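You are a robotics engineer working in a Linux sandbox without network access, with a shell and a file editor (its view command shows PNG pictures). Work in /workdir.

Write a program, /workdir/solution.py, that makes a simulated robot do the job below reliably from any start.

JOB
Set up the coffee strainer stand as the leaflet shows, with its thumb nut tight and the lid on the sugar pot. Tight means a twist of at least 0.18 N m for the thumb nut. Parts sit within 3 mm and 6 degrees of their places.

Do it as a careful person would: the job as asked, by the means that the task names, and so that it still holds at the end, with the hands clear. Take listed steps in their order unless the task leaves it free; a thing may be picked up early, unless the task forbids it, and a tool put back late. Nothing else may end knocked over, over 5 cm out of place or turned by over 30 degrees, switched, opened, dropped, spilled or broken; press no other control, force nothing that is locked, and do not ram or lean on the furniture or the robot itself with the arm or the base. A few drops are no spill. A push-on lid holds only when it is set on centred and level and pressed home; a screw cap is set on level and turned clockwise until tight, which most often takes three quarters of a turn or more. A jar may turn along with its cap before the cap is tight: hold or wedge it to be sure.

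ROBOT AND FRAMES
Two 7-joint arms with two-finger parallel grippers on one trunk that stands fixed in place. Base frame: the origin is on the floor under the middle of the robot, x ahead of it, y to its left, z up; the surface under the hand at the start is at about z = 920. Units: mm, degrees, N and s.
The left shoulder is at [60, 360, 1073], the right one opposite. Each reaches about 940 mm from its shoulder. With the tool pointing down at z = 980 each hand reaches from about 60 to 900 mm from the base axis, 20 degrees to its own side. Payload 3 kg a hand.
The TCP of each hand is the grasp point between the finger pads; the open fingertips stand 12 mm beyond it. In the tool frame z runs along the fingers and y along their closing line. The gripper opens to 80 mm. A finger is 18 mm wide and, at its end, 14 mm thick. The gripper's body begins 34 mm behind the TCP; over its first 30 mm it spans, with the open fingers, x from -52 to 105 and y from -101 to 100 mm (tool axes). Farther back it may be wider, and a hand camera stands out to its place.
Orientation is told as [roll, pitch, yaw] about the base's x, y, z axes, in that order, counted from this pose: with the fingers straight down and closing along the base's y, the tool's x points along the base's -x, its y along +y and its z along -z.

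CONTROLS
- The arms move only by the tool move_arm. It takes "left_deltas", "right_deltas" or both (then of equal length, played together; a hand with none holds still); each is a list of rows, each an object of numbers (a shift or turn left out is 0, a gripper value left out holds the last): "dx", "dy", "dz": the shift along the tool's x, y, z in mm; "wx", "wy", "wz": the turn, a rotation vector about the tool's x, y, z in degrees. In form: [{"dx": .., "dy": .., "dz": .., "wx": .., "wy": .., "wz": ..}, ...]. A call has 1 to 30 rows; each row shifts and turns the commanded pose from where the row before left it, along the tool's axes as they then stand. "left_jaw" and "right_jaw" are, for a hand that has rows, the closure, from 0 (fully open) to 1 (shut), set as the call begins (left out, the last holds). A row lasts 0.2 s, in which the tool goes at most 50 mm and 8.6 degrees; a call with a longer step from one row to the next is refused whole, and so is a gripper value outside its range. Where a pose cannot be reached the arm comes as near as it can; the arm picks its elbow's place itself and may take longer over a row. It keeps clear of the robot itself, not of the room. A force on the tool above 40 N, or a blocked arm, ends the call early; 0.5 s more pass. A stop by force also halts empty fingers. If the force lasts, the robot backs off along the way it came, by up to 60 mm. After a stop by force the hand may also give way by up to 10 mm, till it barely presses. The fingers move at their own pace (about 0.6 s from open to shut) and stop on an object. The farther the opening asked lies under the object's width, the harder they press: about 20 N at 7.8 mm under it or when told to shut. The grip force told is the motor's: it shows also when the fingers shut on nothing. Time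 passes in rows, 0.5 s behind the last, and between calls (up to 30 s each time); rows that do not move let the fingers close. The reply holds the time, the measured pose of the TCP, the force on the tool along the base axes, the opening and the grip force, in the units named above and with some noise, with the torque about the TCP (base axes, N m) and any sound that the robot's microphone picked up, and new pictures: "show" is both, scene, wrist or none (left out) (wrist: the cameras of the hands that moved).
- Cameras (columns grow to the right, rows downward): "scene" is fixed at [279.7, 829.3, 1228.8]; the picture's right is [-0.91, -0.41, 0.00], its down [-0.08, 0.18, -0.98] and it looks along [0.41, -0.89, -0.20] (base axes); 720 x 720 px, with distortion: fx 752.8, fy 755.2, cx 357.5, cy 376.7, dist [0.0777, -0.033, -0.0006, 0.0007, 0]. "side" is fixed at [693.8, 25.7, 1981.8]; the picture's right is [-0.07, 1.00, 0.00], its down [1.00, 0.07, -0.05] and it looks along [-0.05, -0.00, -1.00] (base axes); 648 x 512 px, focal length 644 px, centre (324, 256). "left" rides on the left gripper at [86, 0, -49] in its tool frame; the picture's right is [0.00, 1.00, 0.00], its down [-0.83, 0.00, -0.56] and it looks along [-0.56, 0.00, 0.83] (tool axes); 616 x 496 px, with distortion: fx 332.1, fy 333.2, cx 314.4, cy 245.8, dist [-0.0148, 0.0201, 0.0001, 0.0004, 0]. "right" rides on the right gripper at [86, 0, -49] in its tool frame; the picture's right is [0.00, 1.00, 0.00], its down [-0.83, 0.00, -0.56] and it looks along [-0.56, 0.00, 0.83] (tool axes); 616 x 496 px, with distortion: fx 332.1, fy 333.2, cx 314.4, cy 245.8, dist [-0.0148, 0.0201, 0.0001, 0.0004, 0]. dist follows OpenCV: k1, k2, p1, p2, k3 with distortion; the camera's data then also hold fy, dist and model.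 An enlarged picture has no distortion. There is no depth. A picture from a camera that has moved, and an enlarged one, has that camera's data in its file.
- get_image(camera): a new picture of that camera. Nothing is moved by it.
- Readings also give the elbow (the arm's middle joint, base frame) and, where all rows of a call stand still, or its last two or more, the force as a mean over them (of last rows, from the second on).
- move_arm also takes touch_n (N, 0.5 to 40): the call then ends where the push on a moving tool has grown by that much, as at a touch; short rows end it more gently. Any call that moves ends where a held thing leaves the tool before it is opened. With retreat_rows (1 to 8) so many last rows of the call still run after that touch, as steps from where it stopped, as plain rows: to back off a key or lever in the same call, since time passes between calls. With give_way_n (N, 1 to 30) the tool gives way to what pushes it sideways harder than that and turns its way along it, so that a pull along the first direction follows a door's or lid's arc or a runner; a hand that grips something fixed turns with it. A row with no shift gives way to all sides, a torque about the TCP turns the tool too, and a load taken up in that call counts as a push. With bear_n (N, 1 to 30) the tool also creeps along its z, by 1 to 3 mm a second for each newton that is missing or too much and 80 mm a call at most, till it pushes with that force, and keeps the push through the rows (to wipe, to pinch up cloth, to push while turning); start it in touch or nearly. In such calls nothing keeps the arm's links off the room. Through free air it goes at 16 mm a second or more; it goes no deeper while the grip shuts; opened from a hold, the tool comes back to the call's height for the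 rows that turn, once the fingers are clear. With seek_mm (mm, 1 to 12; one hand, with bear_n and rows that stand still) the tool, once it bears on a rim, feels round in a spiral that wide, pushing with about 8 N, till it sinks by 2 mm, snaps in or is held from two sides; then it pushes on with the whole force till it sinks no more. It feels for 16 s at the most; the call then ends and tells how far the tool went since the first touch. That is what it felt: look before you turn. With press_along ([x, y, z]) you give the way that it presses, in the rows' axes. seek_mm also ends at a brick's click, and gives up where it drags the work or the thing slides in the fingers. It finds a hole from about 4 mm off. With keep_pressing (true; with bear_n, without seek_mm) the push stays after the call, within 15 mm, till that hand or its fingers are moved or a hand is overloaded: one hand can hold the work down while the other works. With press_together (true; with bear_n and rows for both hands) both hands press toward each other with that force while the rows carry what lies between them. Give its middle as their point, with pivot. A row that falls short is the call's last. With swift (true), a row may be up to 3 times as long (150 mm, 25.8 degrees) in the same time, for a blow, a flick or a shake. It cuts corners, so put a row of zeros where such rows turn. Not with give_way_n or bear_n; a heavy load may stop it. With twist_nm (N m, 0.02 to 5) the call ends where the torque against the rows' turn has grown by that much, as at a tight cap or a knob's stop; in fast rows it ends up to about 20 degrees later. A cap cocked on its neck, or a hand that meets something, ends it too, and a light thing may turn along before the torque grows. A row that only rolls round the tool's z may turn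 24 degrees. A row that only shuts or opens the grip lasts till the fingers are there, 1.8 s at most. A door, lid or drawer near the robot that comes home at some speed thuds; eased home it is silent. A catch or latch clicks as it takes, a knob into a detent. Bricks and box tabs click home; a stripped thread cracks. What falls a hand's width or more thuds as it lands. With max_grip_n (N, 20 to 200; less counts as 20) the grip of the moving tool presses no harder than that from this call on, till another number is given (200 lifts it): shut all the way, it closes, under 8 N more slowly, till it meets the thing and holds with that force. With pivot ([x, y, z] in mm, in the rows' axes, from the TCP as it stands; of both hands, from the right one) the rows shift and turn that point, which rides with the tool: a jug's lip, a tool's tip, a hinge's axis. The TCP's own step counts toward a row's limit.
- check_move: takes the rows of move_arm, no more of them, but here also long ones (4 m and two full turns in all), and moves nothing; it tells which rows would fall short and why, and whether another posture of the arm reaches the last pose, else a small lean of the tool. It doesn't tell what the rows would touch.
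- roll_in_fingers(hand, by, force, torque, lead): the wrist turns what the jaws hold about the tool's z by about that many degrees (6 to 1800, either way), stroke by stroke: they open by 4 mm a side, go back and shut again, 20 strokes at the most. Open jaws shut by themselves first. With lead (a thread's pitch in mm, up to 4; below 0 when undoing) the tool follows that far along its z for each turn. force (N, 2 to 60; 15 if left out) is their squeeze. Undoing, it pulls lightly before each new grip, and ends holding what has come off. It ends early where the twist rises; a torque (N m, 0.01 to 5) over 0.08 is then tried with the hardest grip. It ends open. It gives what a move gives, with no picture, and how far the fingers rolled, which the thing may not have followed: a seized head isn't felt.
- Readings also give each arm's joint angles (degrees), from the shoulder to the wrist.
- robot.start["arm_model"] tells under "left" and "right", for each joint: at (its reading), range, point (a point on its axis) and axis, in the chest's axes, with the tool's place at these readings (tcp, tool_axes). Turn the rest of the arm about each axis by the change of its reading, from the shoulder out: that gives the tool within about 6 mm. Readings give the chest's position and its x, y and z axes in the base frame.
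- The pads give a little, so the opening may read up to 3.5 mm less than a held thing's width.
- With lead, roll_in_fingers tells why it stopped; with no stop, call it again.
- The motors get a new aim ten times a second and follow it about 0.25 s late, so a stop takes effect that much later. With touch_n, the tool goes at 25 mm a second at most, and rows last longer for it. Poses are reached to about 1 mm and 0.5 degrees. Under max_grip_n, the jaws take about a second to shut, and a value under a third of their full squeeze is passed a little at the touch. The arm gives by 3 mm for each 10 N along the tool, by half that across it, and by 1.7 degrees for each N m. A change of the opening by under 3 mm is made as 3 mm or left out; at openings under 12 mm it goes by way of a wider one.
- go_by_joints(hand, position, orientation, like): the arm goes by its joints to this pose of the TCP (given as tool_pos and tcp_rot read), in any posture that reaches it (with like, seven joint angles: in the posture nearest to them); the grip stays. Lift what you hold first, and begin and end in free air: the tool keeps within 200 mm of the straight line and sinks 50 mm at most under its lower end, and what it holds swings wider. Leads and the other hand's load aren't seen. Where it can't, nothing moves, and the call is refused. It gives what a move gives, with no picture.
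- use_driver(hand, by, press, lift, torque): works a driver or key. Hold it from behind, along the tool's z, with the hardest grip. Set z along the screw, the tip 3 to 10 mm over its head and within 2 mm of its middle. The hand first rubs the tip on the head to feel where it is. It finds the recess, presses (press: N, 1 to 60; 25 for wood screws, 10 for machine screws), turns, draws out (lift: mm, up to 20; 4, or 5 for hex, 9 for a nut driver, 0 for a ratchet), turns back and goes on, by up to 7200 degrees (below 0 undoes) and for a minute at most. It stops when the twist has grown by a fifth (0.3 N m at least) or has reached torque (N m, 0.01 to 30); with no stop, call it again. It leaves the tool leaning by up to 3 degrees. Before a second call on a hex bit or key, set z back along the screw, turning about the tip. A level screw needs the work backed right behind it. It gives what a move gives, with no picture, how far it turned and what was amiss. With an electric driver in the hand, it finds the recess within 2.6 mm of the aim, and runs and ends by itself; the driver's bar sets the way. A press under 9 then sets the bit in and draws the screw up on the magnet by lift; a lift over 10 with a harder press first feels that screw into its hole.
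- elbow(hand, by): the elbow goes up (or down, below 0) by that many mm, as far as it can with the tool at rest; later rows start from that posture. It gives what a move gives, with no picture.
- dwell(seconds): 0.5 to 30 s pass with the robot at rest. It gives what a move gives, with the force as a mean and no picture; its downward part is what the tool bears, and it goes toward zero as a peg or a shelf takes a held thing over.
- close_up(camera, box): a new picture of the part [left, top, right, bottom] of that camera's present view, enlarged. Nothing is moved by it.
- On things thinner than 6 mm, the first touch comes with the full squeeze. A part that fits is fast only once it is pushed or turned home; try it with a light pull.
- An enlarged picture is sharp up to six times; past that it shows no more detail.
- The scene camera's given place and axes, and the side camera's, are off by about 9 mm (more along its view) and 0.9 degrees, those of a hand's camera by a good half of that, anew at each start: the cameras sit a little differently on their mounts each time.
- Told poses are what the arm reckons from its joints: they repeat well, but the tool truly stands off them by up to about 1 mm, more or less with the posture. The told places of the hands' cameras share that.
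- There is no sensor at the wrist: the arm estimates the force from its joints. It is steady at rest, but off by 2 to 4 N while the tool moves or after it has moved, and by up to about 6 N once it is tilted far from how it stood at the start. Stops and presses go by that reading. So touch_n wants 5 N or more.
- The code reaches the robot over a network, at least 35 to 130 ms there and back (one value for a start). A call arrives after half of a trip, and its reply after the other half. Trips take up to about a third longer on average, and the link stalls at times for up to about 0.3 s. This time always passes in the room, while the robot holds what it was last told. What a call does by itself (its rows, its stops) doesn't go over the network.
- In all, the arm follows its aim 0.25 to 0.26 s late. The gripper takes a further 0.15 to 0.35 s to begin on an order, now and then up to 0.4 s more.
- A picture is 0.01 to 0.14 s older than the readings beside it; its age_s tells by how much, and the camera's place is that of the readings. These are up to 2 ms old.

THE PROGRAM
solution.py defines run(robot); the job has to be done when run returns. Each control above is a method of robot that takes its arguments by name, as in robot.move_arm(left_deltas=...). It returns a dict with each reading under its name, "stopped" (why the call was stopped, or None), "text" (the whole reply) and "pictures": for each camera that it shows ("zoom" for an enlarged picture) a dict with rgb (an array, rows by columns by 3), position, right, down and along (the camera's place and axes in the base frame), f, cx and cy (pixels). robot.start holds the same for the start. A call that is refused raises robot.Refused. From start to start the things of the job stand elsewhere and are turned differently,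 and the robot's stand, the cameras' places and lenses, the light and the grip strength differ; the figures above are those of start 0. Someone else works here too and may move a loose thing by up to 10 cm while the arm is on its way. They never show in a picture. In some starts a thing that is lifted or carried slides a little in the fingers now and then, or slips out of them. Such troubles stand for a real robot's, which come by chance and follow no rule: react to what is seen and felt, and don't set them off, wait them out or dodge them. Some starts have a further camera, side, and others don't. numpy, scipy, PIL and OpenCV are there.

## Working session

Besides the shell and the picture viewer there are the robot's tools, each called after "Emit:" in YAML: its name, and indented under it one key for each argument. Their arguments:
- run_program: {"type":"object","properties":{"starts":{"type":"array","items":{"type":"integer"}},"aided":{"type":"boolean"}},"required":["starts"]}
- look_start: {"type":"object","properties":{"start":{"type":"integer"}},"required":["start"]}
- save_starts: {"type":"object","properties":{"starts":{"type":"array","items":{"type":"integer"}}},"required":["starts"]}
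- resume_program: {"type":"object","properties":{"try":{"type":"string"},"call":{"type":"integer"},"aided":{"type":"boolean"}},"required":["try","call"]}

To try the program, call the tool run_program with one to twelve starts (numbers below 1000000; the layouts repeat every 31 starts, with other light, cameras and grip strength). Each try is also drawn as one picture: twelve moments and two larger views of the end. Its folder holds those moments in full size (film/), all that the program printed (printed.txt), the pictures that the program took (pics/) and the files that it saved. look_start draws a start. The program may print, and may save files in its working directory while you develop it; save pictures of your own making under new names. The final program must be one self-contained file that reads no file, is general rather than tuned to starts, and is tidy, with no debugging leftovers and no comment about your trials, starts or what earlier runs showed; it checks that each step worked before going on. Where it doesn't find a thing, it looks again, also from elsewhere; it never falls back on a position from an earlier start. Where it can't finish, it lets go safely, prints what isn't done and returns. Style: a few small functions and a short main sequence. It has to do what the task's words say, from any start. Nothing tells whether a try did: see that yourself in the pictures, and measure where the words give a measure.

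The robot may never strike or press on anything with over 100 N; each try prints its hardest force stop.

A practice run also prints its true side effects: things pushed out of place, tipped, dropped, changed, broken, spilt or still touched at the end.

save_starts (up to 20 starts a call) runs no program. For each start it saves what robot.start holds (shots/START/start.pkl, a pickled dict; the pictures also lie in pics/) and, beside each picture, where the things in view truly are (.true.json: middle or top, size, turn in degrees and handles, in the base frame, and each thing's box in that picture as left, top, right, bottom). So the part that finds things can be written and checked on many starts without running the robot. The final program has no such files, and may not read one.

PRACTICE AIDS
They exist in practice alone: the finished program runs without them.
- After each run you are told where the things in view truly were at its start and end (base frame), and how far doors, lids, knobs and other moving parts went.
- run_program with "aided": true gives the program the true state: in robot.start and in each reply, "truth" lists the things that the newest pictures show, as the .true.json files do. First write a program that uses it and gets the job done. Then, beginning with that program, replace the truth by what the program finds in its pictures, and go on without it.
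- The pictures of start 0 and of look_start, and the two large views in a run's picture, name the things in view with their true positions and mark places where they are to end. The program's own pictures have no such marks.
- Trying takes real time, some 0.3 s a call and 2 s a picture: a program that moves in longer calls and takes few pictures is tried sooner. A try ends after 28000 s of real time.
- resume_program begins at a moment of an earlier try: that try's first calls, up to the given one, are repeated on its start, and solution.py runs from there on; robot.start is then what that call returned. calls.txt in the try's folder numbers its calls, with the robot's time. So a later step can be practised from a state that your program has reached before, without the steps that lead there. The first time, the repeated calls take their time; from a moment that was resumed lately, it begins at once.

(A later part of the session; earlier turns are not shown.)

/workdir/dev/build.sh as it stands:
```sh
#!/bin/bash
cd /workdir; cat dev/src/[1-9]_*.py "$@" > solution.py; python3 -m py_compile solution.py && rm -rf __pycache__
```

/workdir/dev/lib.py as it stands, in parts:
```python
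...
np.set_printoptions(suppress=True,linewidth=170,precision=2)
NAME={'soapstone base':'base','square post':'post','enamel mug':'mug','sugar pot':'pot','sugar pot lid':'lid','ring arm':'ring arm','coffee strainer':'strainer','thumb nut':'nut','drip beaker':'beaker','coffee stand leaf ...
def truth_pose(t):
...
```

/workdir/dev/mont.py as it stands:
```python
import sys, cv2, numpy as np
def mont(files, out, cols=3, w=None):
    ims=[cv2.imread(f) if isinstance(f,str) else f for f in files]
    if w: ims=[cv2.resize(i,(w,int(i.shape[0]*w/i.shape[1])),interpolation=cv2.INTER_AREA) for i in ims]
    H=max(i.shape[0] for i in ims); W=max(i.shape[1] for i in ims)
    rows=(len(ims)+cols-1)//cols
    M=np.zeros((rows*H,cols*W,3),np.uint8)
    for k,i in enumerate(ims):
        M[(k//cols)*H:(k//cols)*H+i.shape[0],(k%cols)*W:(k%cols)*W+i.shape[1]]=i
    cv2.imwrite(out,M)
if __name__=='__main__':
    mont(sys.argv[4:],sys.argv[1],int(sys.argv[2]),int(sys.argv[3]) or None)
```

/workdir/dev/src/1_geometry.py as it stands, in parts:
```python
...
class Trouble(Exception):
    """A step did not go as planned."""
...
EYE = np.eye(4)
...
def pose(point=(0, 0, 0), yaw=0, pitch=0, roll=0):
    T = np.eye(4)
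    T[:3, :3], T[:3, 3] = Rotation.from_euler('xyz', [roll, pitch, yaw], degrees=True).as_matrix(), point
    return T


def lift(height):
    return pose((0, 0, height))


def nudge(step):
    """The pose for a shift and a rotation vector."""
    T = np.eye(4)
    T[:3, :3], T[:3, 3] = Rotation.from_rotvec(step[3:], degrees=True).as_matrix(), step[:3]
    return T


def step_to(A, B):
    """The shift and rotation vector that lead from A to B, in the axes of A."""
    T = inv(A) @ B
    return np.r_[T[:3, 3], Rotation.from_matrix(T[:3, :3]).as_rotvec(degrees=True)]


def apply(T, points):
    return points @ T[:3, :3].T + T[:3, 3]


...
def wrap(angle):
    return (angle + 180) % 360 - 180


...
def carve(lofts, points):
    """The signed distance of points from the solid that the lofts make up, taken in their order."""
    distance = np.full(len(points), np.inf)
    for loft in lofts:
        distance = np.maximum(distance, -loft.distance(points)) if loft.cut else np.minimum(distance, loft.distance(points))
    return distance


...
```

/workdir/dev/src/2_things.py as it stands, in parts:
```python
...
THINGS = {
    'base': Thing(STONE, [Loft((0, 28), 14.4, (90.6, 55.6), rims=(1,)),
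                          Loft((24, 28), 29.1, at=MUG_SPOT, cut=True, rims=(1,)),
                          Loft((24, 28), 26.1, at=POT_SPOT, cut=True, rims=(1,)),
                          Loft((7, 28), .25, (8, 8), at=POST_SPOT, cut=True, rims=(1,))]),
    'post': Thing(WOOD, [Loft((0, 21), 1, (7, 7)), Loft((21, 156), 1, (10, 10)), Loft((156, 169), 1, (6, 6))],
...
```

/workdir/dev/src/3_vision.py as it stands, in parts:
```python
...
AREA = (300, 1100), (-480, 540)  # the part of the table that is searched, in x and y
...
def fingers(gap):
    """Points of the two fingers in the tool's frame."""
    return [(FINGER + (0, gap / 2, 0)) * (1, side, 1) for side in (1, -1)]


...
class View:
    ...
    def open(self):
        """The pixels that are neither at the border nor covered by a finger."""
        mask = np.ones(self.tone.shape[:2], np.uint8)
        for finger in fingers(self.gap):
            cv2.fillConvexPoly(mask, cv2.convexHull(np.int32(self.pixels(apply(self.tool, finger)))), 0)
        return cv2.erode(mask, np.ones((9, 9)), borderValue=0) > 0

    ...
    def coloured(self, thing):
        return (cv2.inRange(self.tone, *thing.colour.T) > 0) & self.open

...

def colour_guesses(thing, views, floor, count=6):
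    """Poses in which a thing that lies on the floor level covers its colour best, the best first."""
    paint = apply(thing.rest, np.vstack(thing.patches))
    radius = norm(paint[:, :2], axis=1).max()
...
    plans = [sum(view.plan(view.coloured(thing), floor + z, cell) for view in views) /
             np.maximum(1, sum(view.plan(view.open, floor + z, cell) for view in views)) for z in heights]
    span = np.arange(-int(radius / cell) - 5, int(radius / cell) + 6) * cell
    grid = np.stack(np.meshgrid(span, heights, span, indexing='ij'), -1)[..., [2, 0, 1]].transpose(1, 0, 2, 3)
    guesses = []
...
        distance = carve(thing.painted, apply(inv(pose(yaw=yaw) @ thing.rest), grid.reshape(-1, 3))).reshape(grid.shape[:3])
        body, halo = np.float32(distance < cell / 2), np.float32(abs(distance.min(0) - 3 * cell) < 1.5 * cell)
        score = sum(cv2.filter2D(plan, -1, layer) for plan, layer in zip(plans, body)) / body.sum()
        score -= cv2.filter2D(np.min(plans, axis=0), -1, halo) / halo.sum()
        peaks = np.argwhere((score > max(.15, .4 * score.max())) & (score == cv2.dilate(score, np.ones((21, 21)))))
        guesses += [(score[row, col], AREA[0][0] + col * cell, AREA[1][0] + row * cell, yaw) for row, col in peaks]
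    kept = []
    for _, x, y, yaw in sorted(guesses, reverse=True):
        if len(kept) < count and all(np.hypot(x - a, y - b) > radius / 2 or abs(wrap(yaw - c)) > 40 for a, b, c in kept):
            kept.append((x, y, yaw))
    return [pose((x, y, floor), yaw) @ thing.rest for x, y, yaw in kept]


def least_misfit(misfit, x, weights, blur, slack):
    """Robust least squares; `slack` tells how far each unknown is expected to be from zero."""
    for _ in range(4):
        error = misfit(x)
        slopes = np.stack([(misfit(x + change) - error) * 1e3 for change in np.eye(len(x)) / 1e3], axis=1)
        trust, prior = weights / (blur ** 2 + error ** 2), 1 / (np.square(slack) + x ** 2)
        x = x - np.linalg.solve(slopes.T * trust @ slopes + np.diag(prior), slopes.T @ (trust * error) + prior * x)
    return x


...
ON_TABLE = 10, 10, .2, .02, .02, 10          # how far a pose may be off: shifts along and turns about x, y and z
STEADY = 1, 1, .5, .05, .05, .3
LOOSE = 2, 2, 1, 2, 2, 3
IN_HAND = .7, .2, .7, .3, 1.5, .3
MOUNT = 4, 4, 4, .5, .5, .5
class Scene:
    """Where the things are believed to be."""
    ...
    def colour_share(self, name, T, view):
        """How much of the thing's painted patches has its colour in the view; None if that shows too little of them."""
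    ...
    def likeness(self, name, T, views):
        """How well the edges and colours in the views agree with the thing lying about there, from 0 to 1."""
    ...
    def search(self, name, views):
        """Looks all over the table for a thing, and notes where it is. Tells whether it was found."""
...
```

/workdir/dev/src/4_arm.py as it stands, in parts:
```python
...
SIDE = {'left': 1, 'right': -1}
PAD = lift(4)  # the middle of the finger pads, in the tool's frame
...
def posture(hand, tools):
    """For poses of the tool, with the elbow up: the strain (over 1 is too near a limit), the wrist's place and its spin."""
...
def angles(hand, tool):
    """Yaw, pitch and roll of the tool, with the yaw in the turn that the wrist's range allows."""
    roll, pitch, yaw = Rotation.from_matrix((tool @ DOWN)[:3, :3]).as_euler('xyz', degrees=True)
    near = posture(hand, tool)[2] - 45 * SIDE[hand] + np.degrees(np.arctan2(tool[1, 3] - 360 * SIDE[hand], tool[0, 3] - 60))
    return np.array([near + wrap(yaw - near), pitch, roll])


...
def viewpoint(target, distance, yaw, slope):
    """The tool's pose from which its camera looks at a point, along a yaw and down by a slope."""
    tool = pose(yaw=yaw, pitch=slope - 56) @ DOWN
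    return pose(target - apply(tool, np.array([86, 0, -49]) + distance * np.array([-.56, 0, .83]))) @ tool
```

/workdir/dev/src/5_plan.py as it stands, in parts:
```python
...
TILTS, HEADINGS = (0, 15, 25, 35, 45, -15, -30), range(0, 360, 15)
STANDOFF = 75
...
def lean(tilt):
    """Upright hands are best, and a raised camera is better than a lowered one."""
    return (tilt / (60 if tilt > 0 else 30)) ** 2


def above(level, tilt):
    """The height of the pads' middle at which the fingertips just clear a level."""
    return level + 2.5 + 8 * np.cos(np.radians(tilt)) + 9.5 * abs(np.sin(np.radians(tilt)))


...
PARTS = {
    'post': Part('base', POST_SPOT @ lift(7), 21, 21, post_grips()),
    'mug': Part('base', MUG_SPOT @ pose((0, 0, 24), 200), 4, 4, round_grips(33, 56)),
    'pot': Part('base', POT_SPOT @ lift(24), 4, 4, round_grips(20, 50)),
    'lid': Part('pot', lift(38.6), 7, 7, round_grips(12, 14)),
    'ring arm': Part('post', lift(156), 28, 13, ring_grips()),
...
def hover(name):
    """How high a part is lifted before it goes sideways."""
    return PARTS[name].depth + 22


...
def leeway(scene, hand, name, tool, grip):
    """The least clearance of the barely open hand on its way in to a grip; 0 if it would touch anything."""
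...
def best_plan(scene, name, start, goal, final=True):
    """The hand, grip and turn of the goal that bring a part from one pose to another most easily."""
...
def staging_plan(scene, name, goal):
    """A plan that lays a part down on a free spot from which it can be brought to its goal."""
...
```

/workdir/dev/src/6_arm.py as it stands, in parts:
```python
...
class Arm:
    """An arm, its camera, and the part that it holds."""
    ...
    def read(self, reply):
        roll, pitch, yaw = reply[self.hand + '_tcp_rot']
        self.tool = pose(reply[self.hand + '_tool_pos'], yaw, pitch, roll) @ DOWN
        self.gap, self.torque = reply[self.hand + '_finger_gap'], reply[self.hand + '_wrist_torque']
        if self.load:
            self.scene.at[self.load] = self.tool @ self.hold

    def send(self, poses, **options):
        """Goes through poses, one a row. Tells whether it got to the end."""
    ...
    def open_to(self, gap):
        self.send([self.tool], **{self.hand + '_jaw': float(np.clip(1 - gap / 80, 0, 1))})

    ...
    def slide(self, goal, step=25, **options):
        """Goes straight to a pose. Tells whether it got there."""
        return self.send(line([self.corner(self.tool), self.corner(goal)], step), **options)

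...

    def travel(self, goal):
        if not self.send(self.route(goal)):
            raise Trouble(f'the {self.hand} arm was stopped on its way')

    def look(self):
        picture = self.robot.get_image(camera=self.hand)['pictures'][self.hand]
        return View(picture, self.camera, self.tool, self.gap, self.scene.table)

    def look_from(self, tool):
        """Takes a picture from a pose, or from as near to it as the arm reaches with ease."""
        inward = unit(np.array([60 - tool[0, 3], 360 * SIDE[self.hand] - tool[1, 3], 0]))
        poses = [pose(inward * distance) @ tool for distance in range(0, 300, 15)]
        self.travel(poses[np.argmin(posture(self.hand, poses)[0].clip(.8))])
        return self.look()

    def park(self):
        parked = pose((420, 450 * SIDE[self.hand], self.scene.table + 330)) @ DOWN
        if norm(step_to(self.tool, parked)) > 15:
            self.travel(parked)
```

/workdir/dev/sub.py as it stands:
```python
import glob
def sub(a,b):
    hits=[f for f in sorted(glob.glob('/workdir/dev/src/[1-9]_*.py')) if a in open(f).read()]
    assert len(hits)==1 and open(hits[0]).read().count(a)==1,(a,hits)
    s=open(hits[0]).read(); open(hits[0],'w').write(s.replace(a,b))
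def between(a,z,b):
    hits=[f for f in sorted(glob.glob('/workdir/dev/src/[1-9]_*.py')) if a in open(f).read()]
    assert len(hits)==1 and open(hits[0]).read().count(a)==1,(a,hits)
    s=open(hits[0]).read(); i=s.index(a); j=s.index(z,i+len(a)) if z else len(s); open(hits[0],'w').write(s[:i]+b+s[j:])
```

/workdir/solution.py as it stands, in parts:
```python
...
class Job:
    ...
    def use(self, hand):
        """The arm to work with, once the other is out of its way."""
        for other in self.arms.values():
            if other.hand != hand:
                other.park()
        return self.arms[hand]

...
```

View /workdir/dev/m.png

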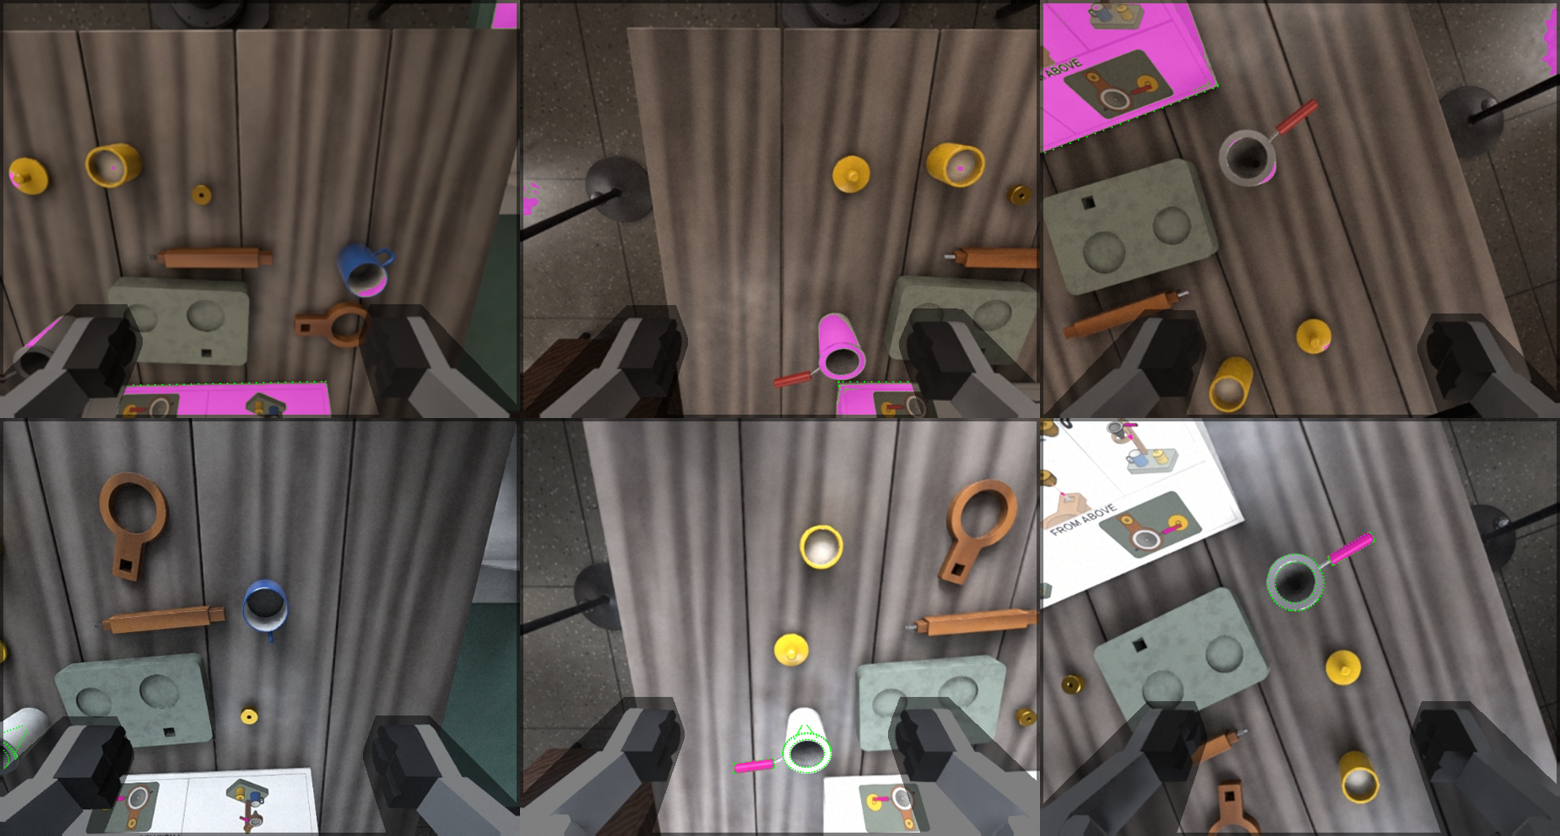

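```bash
cd /workdir; PYTHONPATH=dev python3 - <<'E'
from sub import *
between("def colour_guesses(","def least_misfit",'''def colour_guesses(thing, views, floor):
    """Poses in which a thing lying on the floor level covers its colour best, each also the other way round."""
    paint = apply(thing.rest, np.vstack(thing.patches))
    rest = pose((*-paint[:, :2].mean(0), 0)) @ thing.rest
    radius = norm(paint[:, :2] - paint[:, :2].mean(0), axis=1).max()
    cell, heights = max(1.5, radius / 25), paint[:, 2].min() + np.ptp(paint[:, 2]) * np.array([.2, .5, .8])
    plans = [sum(view.plan(view.coloured(thing), floor + z, cell) for view in views) /
             np.maximum(1, sum(view.plan(view.open, floor + z, cell) for view in views)) for z in heights]
    span = np.arange(-int(radius / cell) - 5, int(radius / cell) + 6) * cell
    grid = np.array(list(product(heights, span, span)))[:, ::-1]
    peaks = []
    for yaw in [0] if thing.round else range(0, 360, 5):
        distance = carve(thing.painted, apply(inv(pose(yaw=yaw) @ rest), grid)).reshape(3, len(span), len(span))
        body, halo = np.float32(distance < cell / 2), np.float32(abs(distance.min(0) - 3 * cell) < 1.5 * cell)
        score = sum(cv2.filter2D(plan, -1, layer) for plan, layer in zip(plans, body)) / body.sum()
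        score -= cv2.filter2D(np.min(plans, axis=0), -1, halo) / halo.sum()
        tops = np.argwhere((score > max(.15, .4 * score.max())) & (score == cv2.dilate(score, np.ones((15, 15)))))
        peaks += [(score[row, col], AREA[0][0] + col * cell, AREA[1][0] + row * cell, yaw) for row, col in tops]
    kept = []
    for _, x, y, yaw in sorted(peaks, reverse=True):
        if len(kept) < 5 and all(np.hypot(x - a, y - b) > radius / 3 or abs(wrap(yaw - c)) > 30 for a, b, c in kept):
            kept.append((x, y, yaw))
    return [pose((x, y, floor), yaw + flip) @ rest for x, y, yaw in kept for flip in ([0] if thing.round else [0, 180])]


''')
sub('''    def travel(self, goal):''','''    def aim(self, goal, held=EYE):
        """Takes out the last half millimetre by which the tool, or a pose held in it, misses the goal."""
        for _ in range(4):
            miss = step_to(self.tool @ held, goal @ held)
            if norm(miss[:3]) < .35 and norm(miss[3:]) < .4:
                break
            self.send([self.tool @ held @ nudge(.6 * miss) @ inv(held)])

    def travel(self, goal):''')
E
cat > dev/src/7_job.py <<'E'
# ---------------------------------------------------------------- the job

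OVERVIEWS = (580, 200, 0, 72), (700, 170, -160, 88)  # aim of the left camera in x and y, its yaw and slope; the right mirrors it
SPARE_VIEWS = (780, 330, -90, 70), (450, 250, -90, 80), (520, 0, -30, 60)
BASE_VIEWS = (20, 0, 230, -180, 85), (-30, 0, 230, -90, 55), (0, 40, 300, 45, 60), (0, 0, 240, 0, 45)
TRIALS = (0, 0), (0, 0), (1.2, 0), (-1.2, 0), (0, 1.2), (0, -1.2), (2.2, 0), (-2.2, 0)  # offsets for a part that doesn't go in
PITCH, THREAD = 1, 6  # the nut's lead, and how far it runs down the stud


class Job:
    def __init__(self, robot):
        self.scene, self.done = Scene(), []
        self.arms = {hand: Arm(robot, hand, self.scene) for hand in SIDE}

    def use(self, hand):
        """The arm to work with, once the other is out of its way."""
        for other in self.arms.values():
            if other.hand != hand:
                other.park()
        return self.arms[hand]

    def goal(self, name):
        return self.scene.at[PARTS[name].support] @ PARTS[name].seat

    # ---- finding and measuring

    def overview(self, hand, aims):
        arm, side = self.use(hand), SIDE[hand]
        arm.open_to(80)
        return [arm.look_from(viewpoint((x, y * side, self.scene.table), 410, yaw * side, slope)) for x, y, yaw, slope in aims]

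    def calibrate(self, hand):
        """Learns how a camera sits on its hand from views of the base. Returns views of the table."""
        arm, side, views = self.arms[hand], SIDE[hand], self.overview(hand, OVERVIEWS)
        if not self.scene.search('base', views) and not self.scene.search('base', views + self.overview(hand, SPARE_VIEWS)):
            raise Trouble('the base is not to be seen')
        base = self.scene.at['base']
        views += [arm.look_from(viewpoint(base[:3, 3] + (x, y * side, 28), distance, yaw * side, slope))
                  for x, y, distance, yaw, slope in BASE_VIEWS]
        fit = self.scene.fit('base', base, views, (10, 10, 1, .02, .02, 5) + MOUNT, 12)
        if fit.share < .55:
            raise Trouble('the views of the base do not agree')
        self.scene.at['base'], arm.camera.mount = fit.pose, arm.camera.mount @ fit.mount
        return views[:3]

    def find_all(self, views=()):
        """Finds everything that is not yet part of the stand, from more places if need be."""
        views = list(views) or [view for hand in SIDE for view in self.overview(hand, OVERVIEWS)]
        former = dict(self.scene.at)
        if self.scene.likeness('base', former['base'], views) < .5 and self.scene.search('base', views):
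            self.move_stand(former['base'], self.scene.at['base'])
        missing = [name for name in ('leaflet', *PARTS) if name not in self.done]
        for name in missing:
            self.scene.at.pop(name, None)
        for hand in (None, *SIDE):
            views += self.overview(hand, SPARE_VIEWS) if hand and missing else []
            missing = [name for name in missing if not self.scene.search(name, views)]
        if 'strainer' not in self.done + missing:
            self.scene.at['beaker'] = self.scene.at['strainer'] @ inv(THINGS['strainer'].rest)

    def move_stand(self, old, new):
        for name in self.done:
            self.scene.at[name] = new @ inv(old) @ self.scene.at[name]
        self.scene.at['base'] = new

    def measure(self, name, views, slack, axes=None):
        """Corrects a thing's pose from views; the search for its edges widens till most of them are found."""
        for reach in (3, 7, 14):
            fit = self.scene.fit(name, self.scene.at[name], views, np.multiply(slack, reach / 3), reach, axes)
            if fit.share > .55:
                break
        else:
            raise Trouble(f'the {name} is not where it should be')
        if name == 'base':
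            self.move_stand(self.scene.at[name], fit.pose)
        self.scene.at[name] = fit.pose

    def check_surroundings(self, view):
        for name in set(self.scene.at) - {'beaker', *self.done}:
            share = self.scene.colour_share(name, self.scene.at[name], view)
            if share is not None and share < .2:
                raise Trouble(f'the {name} has been moved')

    def watch(self, arm, support):
        """Measures the held part and what it goes onto in one picture."""
        view = arm.look()
        self.measure(arm.load, [view], IN_HAND, arm.tool @ PAD)
        arm.hold = inv(arm.tool) @ self.scene.at[arm.load]
        if support:
            self.measure(support, [view], STEADY)

    # ---- moving a part

    def opening(self, arm, name, tool, grip):
        """A gap that shares out the free room between the inside and the outside of the fingers."""
        return grip.width + 6 + np.clip(leeway(self.scene, arm.hand, name, tool, grip) - 3, 0, 12)

    def pick(self, name, plan):
        arm, scene = self.use(plan.hand), self.scene
        arm.open_to(80)
        for back in (2 * STANDOFF, STANDOFF):
            view = arm.look_from(scene.at[name] @ plan.grip.tool @ lift(-back))
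            self.check_surroundings(view)
            self.measure(name, [view], ON_TABLE if abs(scene.at[name][2, 3] - scene.table - THINGS[name].rest[2, 3]) < 3 else LOOSE)
        tool = scene.at[name] @ plan.grip.tool
        arm.open_to(self.opening(arm, name, tool, plan.grip))
        arm.slide(tool @ lift(-STANDOFF))
        if not arm.slide(tool, 4, touch_n=9):
            arm.slide(tool @ lift(-STANDOFF))
            raise Trouble(f'the fingers met something on their way to the {name}')
        arm.aim(tool)
        arm.open_to(0)
        arm.load, arm.hold = name, inv(plan.grip.tool)
        if abs(arm.gap + .7 - plan.grip.width) > 3 or not arm.slide(lift(hover(name)) @ tool, 8):
            raise Trouble(f'the fingers have no hold on the {name}')

    def put(self, arm, support, seat):
        """Lowers the held part onto a seat, given in its support's frame, and tries again while it stands too high."""
        name, part = arm.load, PARTS[arm.load]

        def goal():
            return self.scene.at.get(support, EYE) @ seat

        arm.travel(lift(hover(name)) @ goal() @ inv(arm.hold))
        self.watch(arm, support)
        for offset in TRIALS:
            arm.slide(lift(part.catch + 5) @ goal() @ inv(arm.hold), 4, touch_n=9)
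            self.watch(arm, support)
            aside = pose(np.array([*offset, 0]) @ pose(yaw=angles(arm.hand, arm.tool)[0])[:3, :3].T)
            tool = aside @ goal() @ inv(arm.hold)
            arm.aim(lift(part.catch + 3) @ tool, arm.hold)
            arm.slide(lift(-1.5) @ tool, 1.2, touch_n=8)
            self.watch(arm, support)
            if self.scene.at[name][2, 3] - goal()[2, 3] < 2:
                return
            arm.slide(lift(part.catch + 5 - self.scene.at[name][2, 3] + goal()[2, 3]) @ arm.tool, 4)
        raise Trouble(f'the {name} does not go in')

    def release(self, arm, grip):
        name, arm.load = arm.load, None
        arm.open_to(self.opening(arm, name, arm.tool, grip))
        arm.slide(arm.tool @ lift(-STANDOFF), 10)
        arm.open_to(80)
        self.measure(name, [arm.look()], LOOSE)

    def miss(self, name):
        """By how many mm and degrees a part is off its place."""
        misses = [step_to(self.goal(name) @ turn, self.scene.at[name]) for turn in THINGS[name].turns]
        miss = min(misses, key=lambda step: norm(step[3:]))
        return norm(miss[:3]), norm(miss[3:5] if THINGS[name].round else miss[3:])

    def bring(self, name):
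        """Brings a part to its place, by way of a free spot on the table if no grip serves for the whole way."""
        scene, support = self.scene, PARTS[name].support
        if name not in scene.at:
            raise Trouble(f'the {name} is not to be seen')
        plan = best_plan(scene, name, scene.at[name], self.goal(name))
        if not plan.grip:
            staging = staging_plan(scene, name, self.goal(name))
            if not staging:
                raise Trouble(f'no grip is found for the {name}')
            self.pick(name, staging)
            self.put(self.arms[staging.hand], None, staging.goal)
            self.release(self.arms[staging.hand], staging.grip)
            return self.bring(name)
        seat = inv(scene.at[support]) @ plan.goal
        self.pick(name, plan)
        self.put(self.arms[plan.hand], support, seat)
        self.release(self.arms[plan.hand], plan.grip)
        scene.at[name] = scene.at[name] @ inv(seat) @ PARTS[name].seat
        distance, angle = self.miss(name)
        if distance > 2.5 or angle > 9:
            raise Trouble(f'the {name} is {distance:.1f} mm and {angle:.0f} degrees off its place')

    # ---- the nut

    def stroke_plan(self, nut):
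        """The hand, the tilt and the range of headings that allow the longest easy strokes about the nut."""
        plans = []
        for hand, tilt in product(SIDE, TILTS):
            grips = [grip(pose((0, 0, above(0, tilt)), yaw), tilt, 26.3) for yaw in HEADINGS]
            strains = posture(hand, [nut @ g.tool for g in grips])[0]
            free = [strain < .95 and leeway(self.scene, hand, 'nut', nut @ g.tool, g) > 0 for strain, g in zip(strains, grips)]
            for first, count in product(range(len(grips)), range(3, 14, 2)):
                span = np.arange(first, first + count) % len(grips)
                if np.all(np.array(free)[span]):
                    cost = 6 / (count - 1) + lean(tilt) + strains[span].max() ** 2
                    plans.append((cost, hand, grips[0], HEADINGS[first], HEADINGS.step * (count - 1)))
        if not plans:
            raise Trouble('no hand can turn the nut')
        return min(plans, key=lambda plan: plan[0])[1:]

    def tighten(self):
        scene = self.scene
        scene.at['ring arm'] = self.goal('ring arm')
        upright = self.goal('post') @ PARTS['nut'].seat
        nut = lift(-THREAD) @ pose((scene.at['nut'][:3, 3] + upright[:3, 3]) / 2)
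        hand, grip, low, span = self.stroke_plan(nut)
        arm = self.use(hand)

        def swing(start, end, height, step=7.5):
            """Turns the hand about the nut from one heading to another."""
            headings = np.linspace(start, end, 2 + int(abs(end - start) / step))[1:]
            if not arm.send([nut @ pose((0, 0, height), heading) @ grip.tool for heading in headings]):
                raise Trouble('the hand was stopped at the nut')

        def stroke(height, step):
            arm.open_to(0)
            swing(low + span, low, height, step)
            arm.open_to(grip.width + 14)
            swing(low, low + span, height)

        def twists(gap):
            """The torque on the hand at short steps of a tightening turn that spans one flat of the knurl."""
            arm.open_to(gap)
            torques = []
            for heading in low + span - np.arange(3, min(span, 45), 3):
                arm.send([nut @ pose(yaw=heading) @ grip.tool] * 3)
                torques.append(arm.torque[2])
            arm.open_to(grip.width + 14)
            swing(heading, low + span, 0)
            return np.array(torques)

        start = nut @ pose((0, 0, THREAD / 2), low + span) @ grip.tool
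        arm.travel(start @ lift(-STANDOFF))
        arm.open_to(grip.width + 14)
        arm.slide(start, 4, touch_n=9)
        for turned in np.arange(0, THREAD / PITCH + .5, span / 360):
            stroke(max(0, THREAD / 2 - turned * PITCH), 7.5)
        idle = twists(grip.width + 14)
        for _ in range(4):
            for _ in np.arange(0, 180, span):
                stroke(0, 3)
            twist = np.convolve(twists(0) - idle, np.ones(3) / 3, 'valid').max()
            if twist > .2:
                break
        arm.slide(arm.tool @ lift(-STANDOFF), 10)
        arm.open_to(80)
        scene.at['nut'] = nut
        view = arm.look()
        for name in ('nut', 'ring arm'):
            self.measure(name, [view], LOOSE)
        print(f'The nut holds a twist of {twist:.2f} N m.')


def run(robot):
    job = Job(robot)
    job.find_all([view for hand in SIDE for view in job.calibrate(hand)])
    for name in PARTS:
        job.bring(name)
        job.done.append(name)
        if name == 'nut':
            job.tighten()
    for arm in job.arms.values():
        arm.park()
E
cat > dev/debug.py <<'E'


# ================= practice-only logging
import pickle, traceback, time as _t
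np.set_printoptions(suppress=True, linewidth=170, precision=1)
_REC=[]; _NAME={'soapstone base':'base','square post':'post','enamel mug':'mug','sugar pot':'pot','sugar pot lid':'lid','ring arm':'ring arm','coffee strainer':'strainer','thumb nut':'nut','drip beaker':'beaker','coffee stand leaflet':'leaflet'}
_S={'time':0,'truth':{},'n':0,'calls':0}
class _Robot:
    def __init__(s,r): s.r=r; s.start=r.start
    def __getattr__(s,k): return getattr(s.r,k)
    def move_arm(s,**kw):
        r=s.r.move_arm(**kw); _S['time']=r['time_s']; _S['calls']+=1
        h='left' if 'left_deltas' in kw else 'right'
        if r['stopped'] or 'reach' in r['text'] or 'sound' in r['text'].lower():
            keys=('time_s','tool_pos','tcp_rot','wrist_','finger_','joint','elbow','chest','mean force')
            print('    call',_S['calls'],'STOP',r['stopped'],r[h+'_tool_pos'],r[h+'_wrist_force'],r[h+'_finger_gap'],r[h+'_joint angles'],[l for l in r['text'].split('\n') if not any(k in l.split(':')[0] for k in keys)])
        _S['last']=r
        return r
    def get_image(s,camera):
        r=s.r.get_image(camera=camera); _S['pic']=r['pictures'][camera]; _S['calls']+=1
        _S['truth']={_NAME[t['name']]:t for t in r.get('truth',[])}
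        return r
_look=Arm.look
def _l(s):
    v=_look(s); v.n=len(_REC); _REC.append(dict(hand=s.hand,pic=_S['pic'],tool=s.tool,gap=s.gap,at=dict(s.scene.at),load=s.load,truth=_S['truth'],cam=s.camera,fits=[])); return v
Arm.look=_l
_measure=Job.measure
def _m(s,name,views,slack,axes=None):
    T=s.scene.at[name]; shares=[]; fit=s.scene.fit
    def f(*a): r=fit(*a); shares.append(round(r.share,2)); return r
    s.scene.fit=f
    try: _measure(s,name,views,slack,axes)
    finally:
        del s.scene.fit
        N=s.scene.at[name]; t=_S['truth'].get(name); _REC[views[-1].n]['fits'].append((name,T,N,slack,axes))
        mid={'base':(0,0,14),'post':(0,0,92),'mug':(11,0,29),'pot':(0,0,22.8),'lid':(0,0,14.5),'ring arm':(0,-47,7),'nut':(0,0,8),'strainer':(34.5,0,-20.5)}[name]
        print('    v%d %-8s'%(views[-1].n,name),np.array(shares).tolist(),'at',N[:3,3],'moved',np.r_[N[:3,3]-T[:3,3],Rotation.from_matrix(N[:3,:3]@T[:3,:3].T).as_rotvec(degrees=True)],*(('err',apply(N,np.array(mid,float))-t['centre'],'tilt',t['tilt']) if t else ()))
Job.measure=_m
def _trace(cls,name,show=lambda *a:''):
    f=getattr(cls,name)
    def g(s,*a,**k):
        print('[%d s, call %d]'%(_S['time'],_S['calls']),name,show(s,*a)); return f(s,*a,**k)
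    setattr(cls,name,g)
_trace(Job,'pick',lambda s,n,p:(n,p.hand,round(float(p.cost),2),angles(p.hand,s.scene.at[n]@p.grip.tool).round().tolist(),angles(p.hand,p.goal@p.grip.tool).round().tolist(),p.grip.tool[:3,3].round().tolist()))
for _n in ('put','release','tighten','find_all','calibrate','recover','square','inspect'):
    if hasattr(Job,_n): _trace(Job,_n)
_sp=Job.stroke_plan
def _spl(s,*a): r=_sp(s,*a); print('    strokes',r[0],angles(r[0],r[1].tool).round(),r[2:]); return r
Job.stroke_plan=_spl
_conv=np.convolve
def _c(a,*r): print('    twist',np.round(a,2).tolist()); return _conv(a,*r)
np.convolve=_c
_aim=Arm.aim
def _a(s,goal,held=EYE):
    c=_S['calls']; _aim(s,goal,held); print('    aim',_S['calls']-c,(s.tool@held)[:3,3]-(goal@held)[:3,3],'q',_S['last'][s.hand+'_joint angles'])
Arm.aim=_a
_ti=Trouble.__init__
def _tr(s,*a): print('  !! [%d s, call %d]'%(_S['time'],_S['calls']),*a); _ti(s,*a)
Trouble.__init__=_tr
_run=run
def run(robot):
    t=_t.process_time()
    try: _run(_Robot(robot))
    except Exception: print(traceback.format_exc()[-700:])
    finally:
        for r in _REC: r['cam']=(r['cam'].mount,r['cam'].tint)
        pickle.dump(_REC,open('rec.pkl','wb')); print('cpu %.0f s, %d pictures'%(_t.process_time()-t,len(_REC)))
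E
dev/build.sh dev/debug.py
cat > dev/t_plan.py <<'E'
exec(open('/workdir/dev/lib.py').read())
def layout(i):
    T={}
    for f in glob.glob(f'/workdir/shots/{i}/pics/*.true.json'):
        for t in json.load(open(f))['things']: n,P=truth_pose(t); T[n]=P
    for f in glob.glob(f'/workdir/runs/016_start{i+31}/survey.pkl'):
        for t in pickle.load(open(f,'rb'))[1].values(): n,P=truth_pose(t); T[n]=P
    if 'leaflet' not in T: T['leaflet']=T['base']@pose((0,135,0))
    if 'beaker' not in T: T['beaker']=T['strainer']@lift(-70)
    return T
if __name__=='__main__':
  for i in (map(int,sys.argv[1].split(',')) if len(sys.argv)>1 else range(31)):
    class Rb: start=pickle.load(open(f'shots/{i}/start.pkl','rb'))
    job=Job(Rb); sc=job.scene; sc.at.update(layout(i)); out='%2d'%i; t=time.time()
    for n in PARTS:
        p=best_plan(sc,n,sc.at[n],job.goal(n)); out+=' |'+n[:4]
        if not p.grip:
            s=staging_plan(sc,n,job.goal(n))
            if s: out+=' STAGE %s%.1f'%(s.hand[0],s.cost); sc.at[n]=s.goal; p=best_plan(sc,n,sc.at[n],job.goal(n))
        if p.grip: a=angles(p.hand,p.goal@p.grip.tool); out+=' %s%.1f %d/%d'%(p.hand[0],p.cost,round(a[0]),round(a[1]))+('/%d'%round(a[2]) if abs(a[2])>1 else '')
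        else: out+=' NONE'
        sc.at[n]=job.goal(n)
        if n=='nut':
            try: r=job.stroke_plan(pose(sc.at[n][:3,3])@lift(-6)); out+=' |str %s %d %d'%(r[0][0],round(angles(r[0],r[1].tool)[1]),r[3])
            except Trouble: out+=' |NO STROKE'
    print(out,'%.0fs'%(time.time()-t),flush=True)
E
timeout 550 python3 dev/t_plan.py
```

```text
 0 |post STAGE r0.5 r0.1 83/-50 |mug l0.2 -137/25 |pot r0.0 38/0 |lid r0.3 158/15 |ring r0.8 173/35 |nut l0.3 -172/15 |str l 0 180 |stra r0.4 83/0/-15 7s
 1 |post l0.2 -90/-50 |mug l0.8 -10/0 |pot l0.2 -165/25 |lid r0.3 165/15 |ring l0.6 -180/25 |nut l0.5 -180/25 |str l -15 90 |stra r0.5 90/0/-15 5s
 2 |post l0.5 -92/-60 |mug l0.1 -132/15 |pot r0.1 43/0 |lid r0.3 163/15 |ring l0.5 -182/25 |nut l0.5 -182/25 |str l -15 90 |stra r0.5 92/-14/-16 4s
 3 |post l0.2 -93/-60 |mug l0.3 -13/0 |pot l0.1 -93/0 |lid r0.3 162/15 |ring l0.3 -183/15 |nut l0.4 -168/25 |str l 0 180 |stra r0.6 87/0/-15 4s
 4 |post l1.5 -89/-60 |mug l0.1 -129/15 |pot r0.3 46/-15 |lid r0.3 181/15 |ring l0.9 -179/35 |nut l0.6 -179/35 |str l -15 90 |stra r0.7 95/-14/-16 5s
 5 |post l0.6 -92/-60 |mug l0.1 -132/15 |pot l0.1 -152/15 |lid l0.3 -182/15 |ring l0.7 -182/25 |nut l0.9 -167/35 |str l -15 120 |stra r1.3 88/0/-30 2s
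 6 |post r1.7 -11/-50 |mug l0.1 -141/15 |pot r0.1 184/15 |lid r0.3 184/15 |ring l0.6 -191/25 |nut l0.6 -176/35 |str l -15 90 |stra r0.9 87/-13/-31 3s
 7 |post l0.1 -83/-50 |mug l0.1 -123/15 |pot r0.2 52/0 |lid r0.3 172/15 |ring l0.8 -173/35 |nut l0.4 -188/25 |str l -15 120 |stra r0.4 97/0/-15 4s
 8 |post STAGE l0.1 l2.2 -1/-45 |mug l0.3 -11/-15 |pot l0.4 -166/25 |lid r1.0 194/35 |ring l1.4 -181/35 |nut l0.8 -181/35 |str l 45 60 |stra l1.5 -99/-13/31 2s
 9 |post STAGE l0.4 l0.3 -92/-60 |mug r0.7 63/-15 |pot l0.1 -152/15 |lid r0.3 163/15 |ring l0.8 -2/-15 |nut l0.4 -182/25 |str l -15 120 |stra r0.5 92/-14/-16 9s
10 |post l1.3 -93/-60 |mug l0.1 -133/15 |pot l0.2 -168/25 |lid l0.4 -183/15 |ring l0.8 -183/25 |nut l0.6 -168/35 |str l -30 90 |stra r1.1 95/-13/-31 5s
11 |post l0.4 -85/-60 |mug l0.3 -5/-15 |pot l0.2 -160/25 |lid r0.3 170/15 |ring r0.7 185/35 |nut l0.5 -175/25 |str l -15 120 |stra r0.3 95/0/-15 5s
12 |post r1.5 6/-50 |mug l0.3 -4/-15 |pot r0.4 36/-15 |lid r0.4 171/25 |ring l1.5 -174/35 |nut l0.7 -189/35 |str l -30 90 |stra r1.0 -69/43/21 4s
13 |post STAGE r0.0 l0.5 -97/-60 |mug l0.1 -137/15 |pot r0.0 98/0 |lid r0.3 98/0 |ring l0.7 -7/-15 |nut l0.4 -187/25 |str l -15 120 |stra r0.3 83/0/-15 8s
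14 |post STAGE l0.2 l0.9 -99/-60 |mug l0.1 -139/15 |pot r0.2 186/15 |lid l0.3 -174/15 |ring l0.7 -9/-15 |nut l0.4 -174/25 |str l -15 120 |stra r1.0 81/0/-30 4s
15 |post STAGE l0.3 l0.6 -93/-50 |mug l0.1 -133/15 |pot r0.3 192/15 |lid l0.3 -183/15 |ring l0.4 -183/25 |nut l0.5 -183/25 |str l -15 90 |stra r1.0 95/-13/-31 5s
16 |post r0.4 90/-50 |mug l0.6 -10/0 |pot l0.1 -150/15 |lid l0.3 -180/15 |ring l0.4 -180/25 |nut NONE |str l 0 180 |stra r0.4 90/0/-15 149s
17 |post l0.4 -85/-60 |mug l0.3 -5/-15 |pot l0.2 -160/25 |lid r0.4 185/25 |ring l1.2 -175/15 |nut l0.5 -175/25 |str l -15 120 |stra r1.0 103/-13/-31 2s
18 |post r1.2 92/-60 |mug l0.1 -128/15 |pot r0.2 47/0 |lid r0.3 167/15 |ring l0.6 -178/25 |nut l0.5 -178/25 |str l -15 90 |stra r0.5 92/0/-15 3s
19 |post r2.1 74/-60 |mug l0.1 -146/15 |pot l0.1 -166/15 |lid r0.4 194/15 |ring l0.7 -196/15 |nut l0.5 -181/25 |str l -15 90 |stra r1.3 74/0/-30 2s
20 |post l0.7 -95/-60 |mug l0.1 -135/15 |pot r0.2 190/15 |lid l0.3 -170/15 |ring l0.4 -185/15 |nut l0.3 -170/25 |str l 0 180 |stra r1.2 85/0/-30 4s
21 |post l0.5 -94/-60 |mug l0.4 -14/0 |pot r0.0 101/0 |lid l0.3 -184/15 |ring l0.3 -184/15 |nut l0.3 -184/15 |str l 0 180 |stra r0.3 86/0/-15 6s
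22 |post l0.4 -91/-60 |mug l0.1 -131/15 |pot l0.1 -151/15 |lid r0.3 179/15 |ring l0.6 -1/-15 |nut l0.4 -181/25 |str l -15 120 |stra r0.7 89/0/-15 3s
23 |post l0.9 -83/-60 |mug l0.1 -123/15 |pot r0.2 52/0 |lid r0.3 172/15 |ring l0.4 -173/25 |nut l0.4 -188/25 |str l -15 120 |stra r0.4 97/0/-15 3s
24 |post l0.4 -91/-60 |mug l0.1 -131/15 |pot r0.0 44/0 |lid r0.2 -1/0 |ring l0.4 -181/25 |nut l0.3 -181/25 |str l -15 120 |stra r0.3 89/0/-15 3s
25 |post l0.9 -77/-60 |mug l0.3 3/-15 |pot r0.3 43/-15 |lid r0.3 178/15 |ring STAGE l1.6 l0.8 -167/25 |nut l0.5 -182/25 |str l -15 90 |stra r0.7 103/0/-30 3s
26 |post l0.4 -89/-60 |mug l0.1 -129/15 |pot r0.2 46/0 |lid r0.3 166/15 |ring l0.8 1/-15 |nut l0.4 -179/25 |str l -15 120 |stra r0.4 91/0/-15 3s
27 |post l0.3 -87/-60 |mug l0.1 -127/15 |pot r0.1 48/0 |lid r0.3 168/15 |ring l0.4 -177/25 |nut l0.3 -177/25 |str l 0 180 |stra r0.4 93/0/-15 4s
28 |post NONE |mug l0.3 -32/-15 |pot r0.6 188/35 |lid l0.4 -172/25 |ring l1.7 -187/35 |nut l0.8 -187/35 |str l -30 90 |stra r2.2 94/-11/-46 4s
29 |post l0.5 -89/-60 |mug l0.1 -129/15 |pot r0.0 46/0 |lid r0.3 1/0 |ring l0.4 -179/15 |nut l0.3 -179/25 |str l 0 180 |stra r0.2 91/0/-15 3s
30 |post l0.7 -84/-60 |mug l0.4 -124/15 |pot r0.3 36/-15 |lid r0.4 171/25 |ring l1.4 -174/35 |nut l0.6 -189/35 |str l -30 90 |stra r0.9 96/0/-30 2s
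```

Emit:
run_program:
  starts: [32,34]
  aided: true

```text
start 32: the program ran to its end; ended at 21 s after 13 calls; force stops 0; side effects: none; picture: runs/017_start32/film.png
truly, at the start (base frame, mm): soapstone base middle [724.0, 19.0, 934.0], turned -90.0 degrees; square post middle [544.0, -2.0, 931.0], turned 74.0 degrees; enamel mug middle [501.0, 375.0, 949.0], turned 102.0 degrees; sugar pot middle [592.0, 178.0, 943.0], turned 160.0 degrees; sugar pot lid middle [424.0, -119.0, 934.0], turned 123.0 degrees; ring arm middle [752.0, 260.0, 927.0], turned 174.0 degrees; coffee strainer middle [687.0, -208.0, 970.0], turned -35.0 degrees; thumb nut middle [403.0, 206.0, 928.0], turned -97.0 degrees; drip beaker middle [659.0, -188.0, 955.0], turned -75.0 degrees
truly, at the end (base frame, mm): soapstone base middle [724.0, 19.0, 934.0], turned -90.0 degrees; square post middle [544.0, -2.0, 931.0], turned 74.0 degrees; enamel mug middle [501.0, 375.0, 949.0], turned 102.0 degrees; sugar pot middle [592.0, 178.0, 943.0], turned 160.0 degrees; sugar pot lid middle [424.0, -119.0, 934.0], turned 123.0 degrees; ring arm middle [752.0, 260.0, 927.0], turned 174.0 degrees; coffee strainer middle [687.0, -208.0, 970.0], turned -35.0 degrees; thumb nut middle [403.0, 206.0, 928.0], turned -97.0 degrees; drip beaker middle [659.0, -188.0, 955.0], turned -75.0 degrees
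[0 s, call 0] calibrate 
  !! [20 s, call 13] the base is not to be seen
Traceback (most recent call last):
  File "solution.py", line 1036, in run
    try: _run(_Robot(robot))
         ~~~~^^^^^^^^^^^^^^^
  File "solution.py", line 966, in run
    job.find_all([view for hand in SIDE for view in job.calibrate(hand)])
                                                    ~~~~~~~~~~~~~^^^^^^
  File "solution.py", line 1015, in g
    print('[%d s, call %d]'%(_S['time'],_S['calls']),name,show(s,*a)); return f(s,*a,**k)
                                                                              ~^^^^^^^^^^
  File "solution.py", line 754, in calibrate
    raise Trouble('the base is not to be seen')
<run_path>.Trouble: the base is not to be seen

cpu 3 s, 5 pictures

start 34: the program ran to its end; ended at 102 s after 45 calls; force stops 0; side effects: mq post is still touched; picture: runs/017_start34/film.png
truly, at the start (base frame, mm): soapstone base middle [689.0, 74.0, 934.0], turned -93.0 degrees; square post middle [565.0, 2.0, 931.0], turned 84.0 degrees; enamel mug middle [578.0, 265.0, 949.0], turned 9.0 degrees; sugar pot middle [492.0, 65.0, 943.0], turned 120.0 degrees; sugar pot lid middle [564.0, -235.0, 934.0], turned 5.0 degrees; ring arm middle [718.0, 272.0, 927.0], turned 52.0 degrees; coffee strainer middle [729.0, -175.0, 970.0], turned -28.0 degrees; thumb nut middle [572.0, 135.0, 928.0], turned 51.0 degrees; drip beaker middle [698.0, -159.0, 955.0], turned -68.0 degrees
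truly, at the end (base frame, mm): soapstone base middle [689.0, 74.0, 934.0], turned -93.0 degrees; square post middle [736.0, 110.0, 1147.0], turned -94.0 degrees; enamel mug middle [578.0, 265.0, 949.0], turned 9.0 degrees; sugar pot middle [492.0, 65.0, 943.0], turned 120.0 degrees; sugar pot lid middle [564.0, -235.0, 934.0], turned 5.0 degrees; ring arm middle [718.0, 272.0, 927.0], turned 52.0 degrees; coffee strainer middle [729.0, -175.0, 970.0], turned -28.0 degrees; thumb nut middle [572.0, 135.0, 928.0], turned 51.0 degrees; coffee stand leaflet middle [952.0, 49.0, 1053.0], turned -86.0 degrees; drip beaker middle [698.0, -159.0, 955.0], turned -68.0 degrees
[0 s, call 0] calibrate 
[23 s, call 14] calibrate 
[52 s, call 28] find_all 
[52 s, call 28] pick ('post', 'left', 0.24, [-97.0, 30.0, -0.0], [-93.0, -60.0, -0.0], [-7.0, 0.0, 106.0])
    v12 post     [0.83] at [574.5  92.6 931. ] moved [-0.7  0.4 -0.1  0.  -0.   0.6] err [-0. -1. -0.] tilt 90
    v13 post     [0.77] at [574.8  92.3 930.8] moved [ 0.3 -0.3 -0.2  0.  -0.   0. ] err [ 0.3 -1.2 -0.2] tilt 90
    aim 4 [-0.2 -0.2 -0. ] q [41.2, 32.5, 2.6, 91.5, -25.6, 76.8, -41.7]
[97 s, call 43] put 
  !! [101 s, call 45] the post is not where it should be
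    v14 post     [0.28, 0.43, 0.39] at [736.6 109.6 971.3] moved [0. 0. 0. 0. 0. 0.] err [  0.3  -0.4 -83.7] tilt 0
ll %d]'%(_S['time'],_S['calls']),name,show(s,*a)); return f(s,*a,**k)
                                                                              ~^^^^^^^^^^
  File "solution.py", line 843, in put
    self.watch(arm, support)
    ~~~~~~~~~~^^^^^^^^^^^^^^
  File "solution.py", line 805, in watch
    self.measure(arm.load, [view], IN_HAND, arm.tool @ PAD)
    ~~~~~~~~~~~~^^^^^^^^^^^^^^^^^^^^^^^^^^^^^^^^^^^^^^^^^^^
  File "solution.py", line 1005, in _m
    try: _measure(s,name,views,slack,axes)
         ~~~~~~~~^^^^^^^^^^^^^^^^^^^^^^^^^
  File "solution.py", line 791, in measure
    raise Trouble(f'the {name} is not where it should be')
<run_path>.Trouble: the post is not where it should be

cpu 26 s, 15 pictures
```

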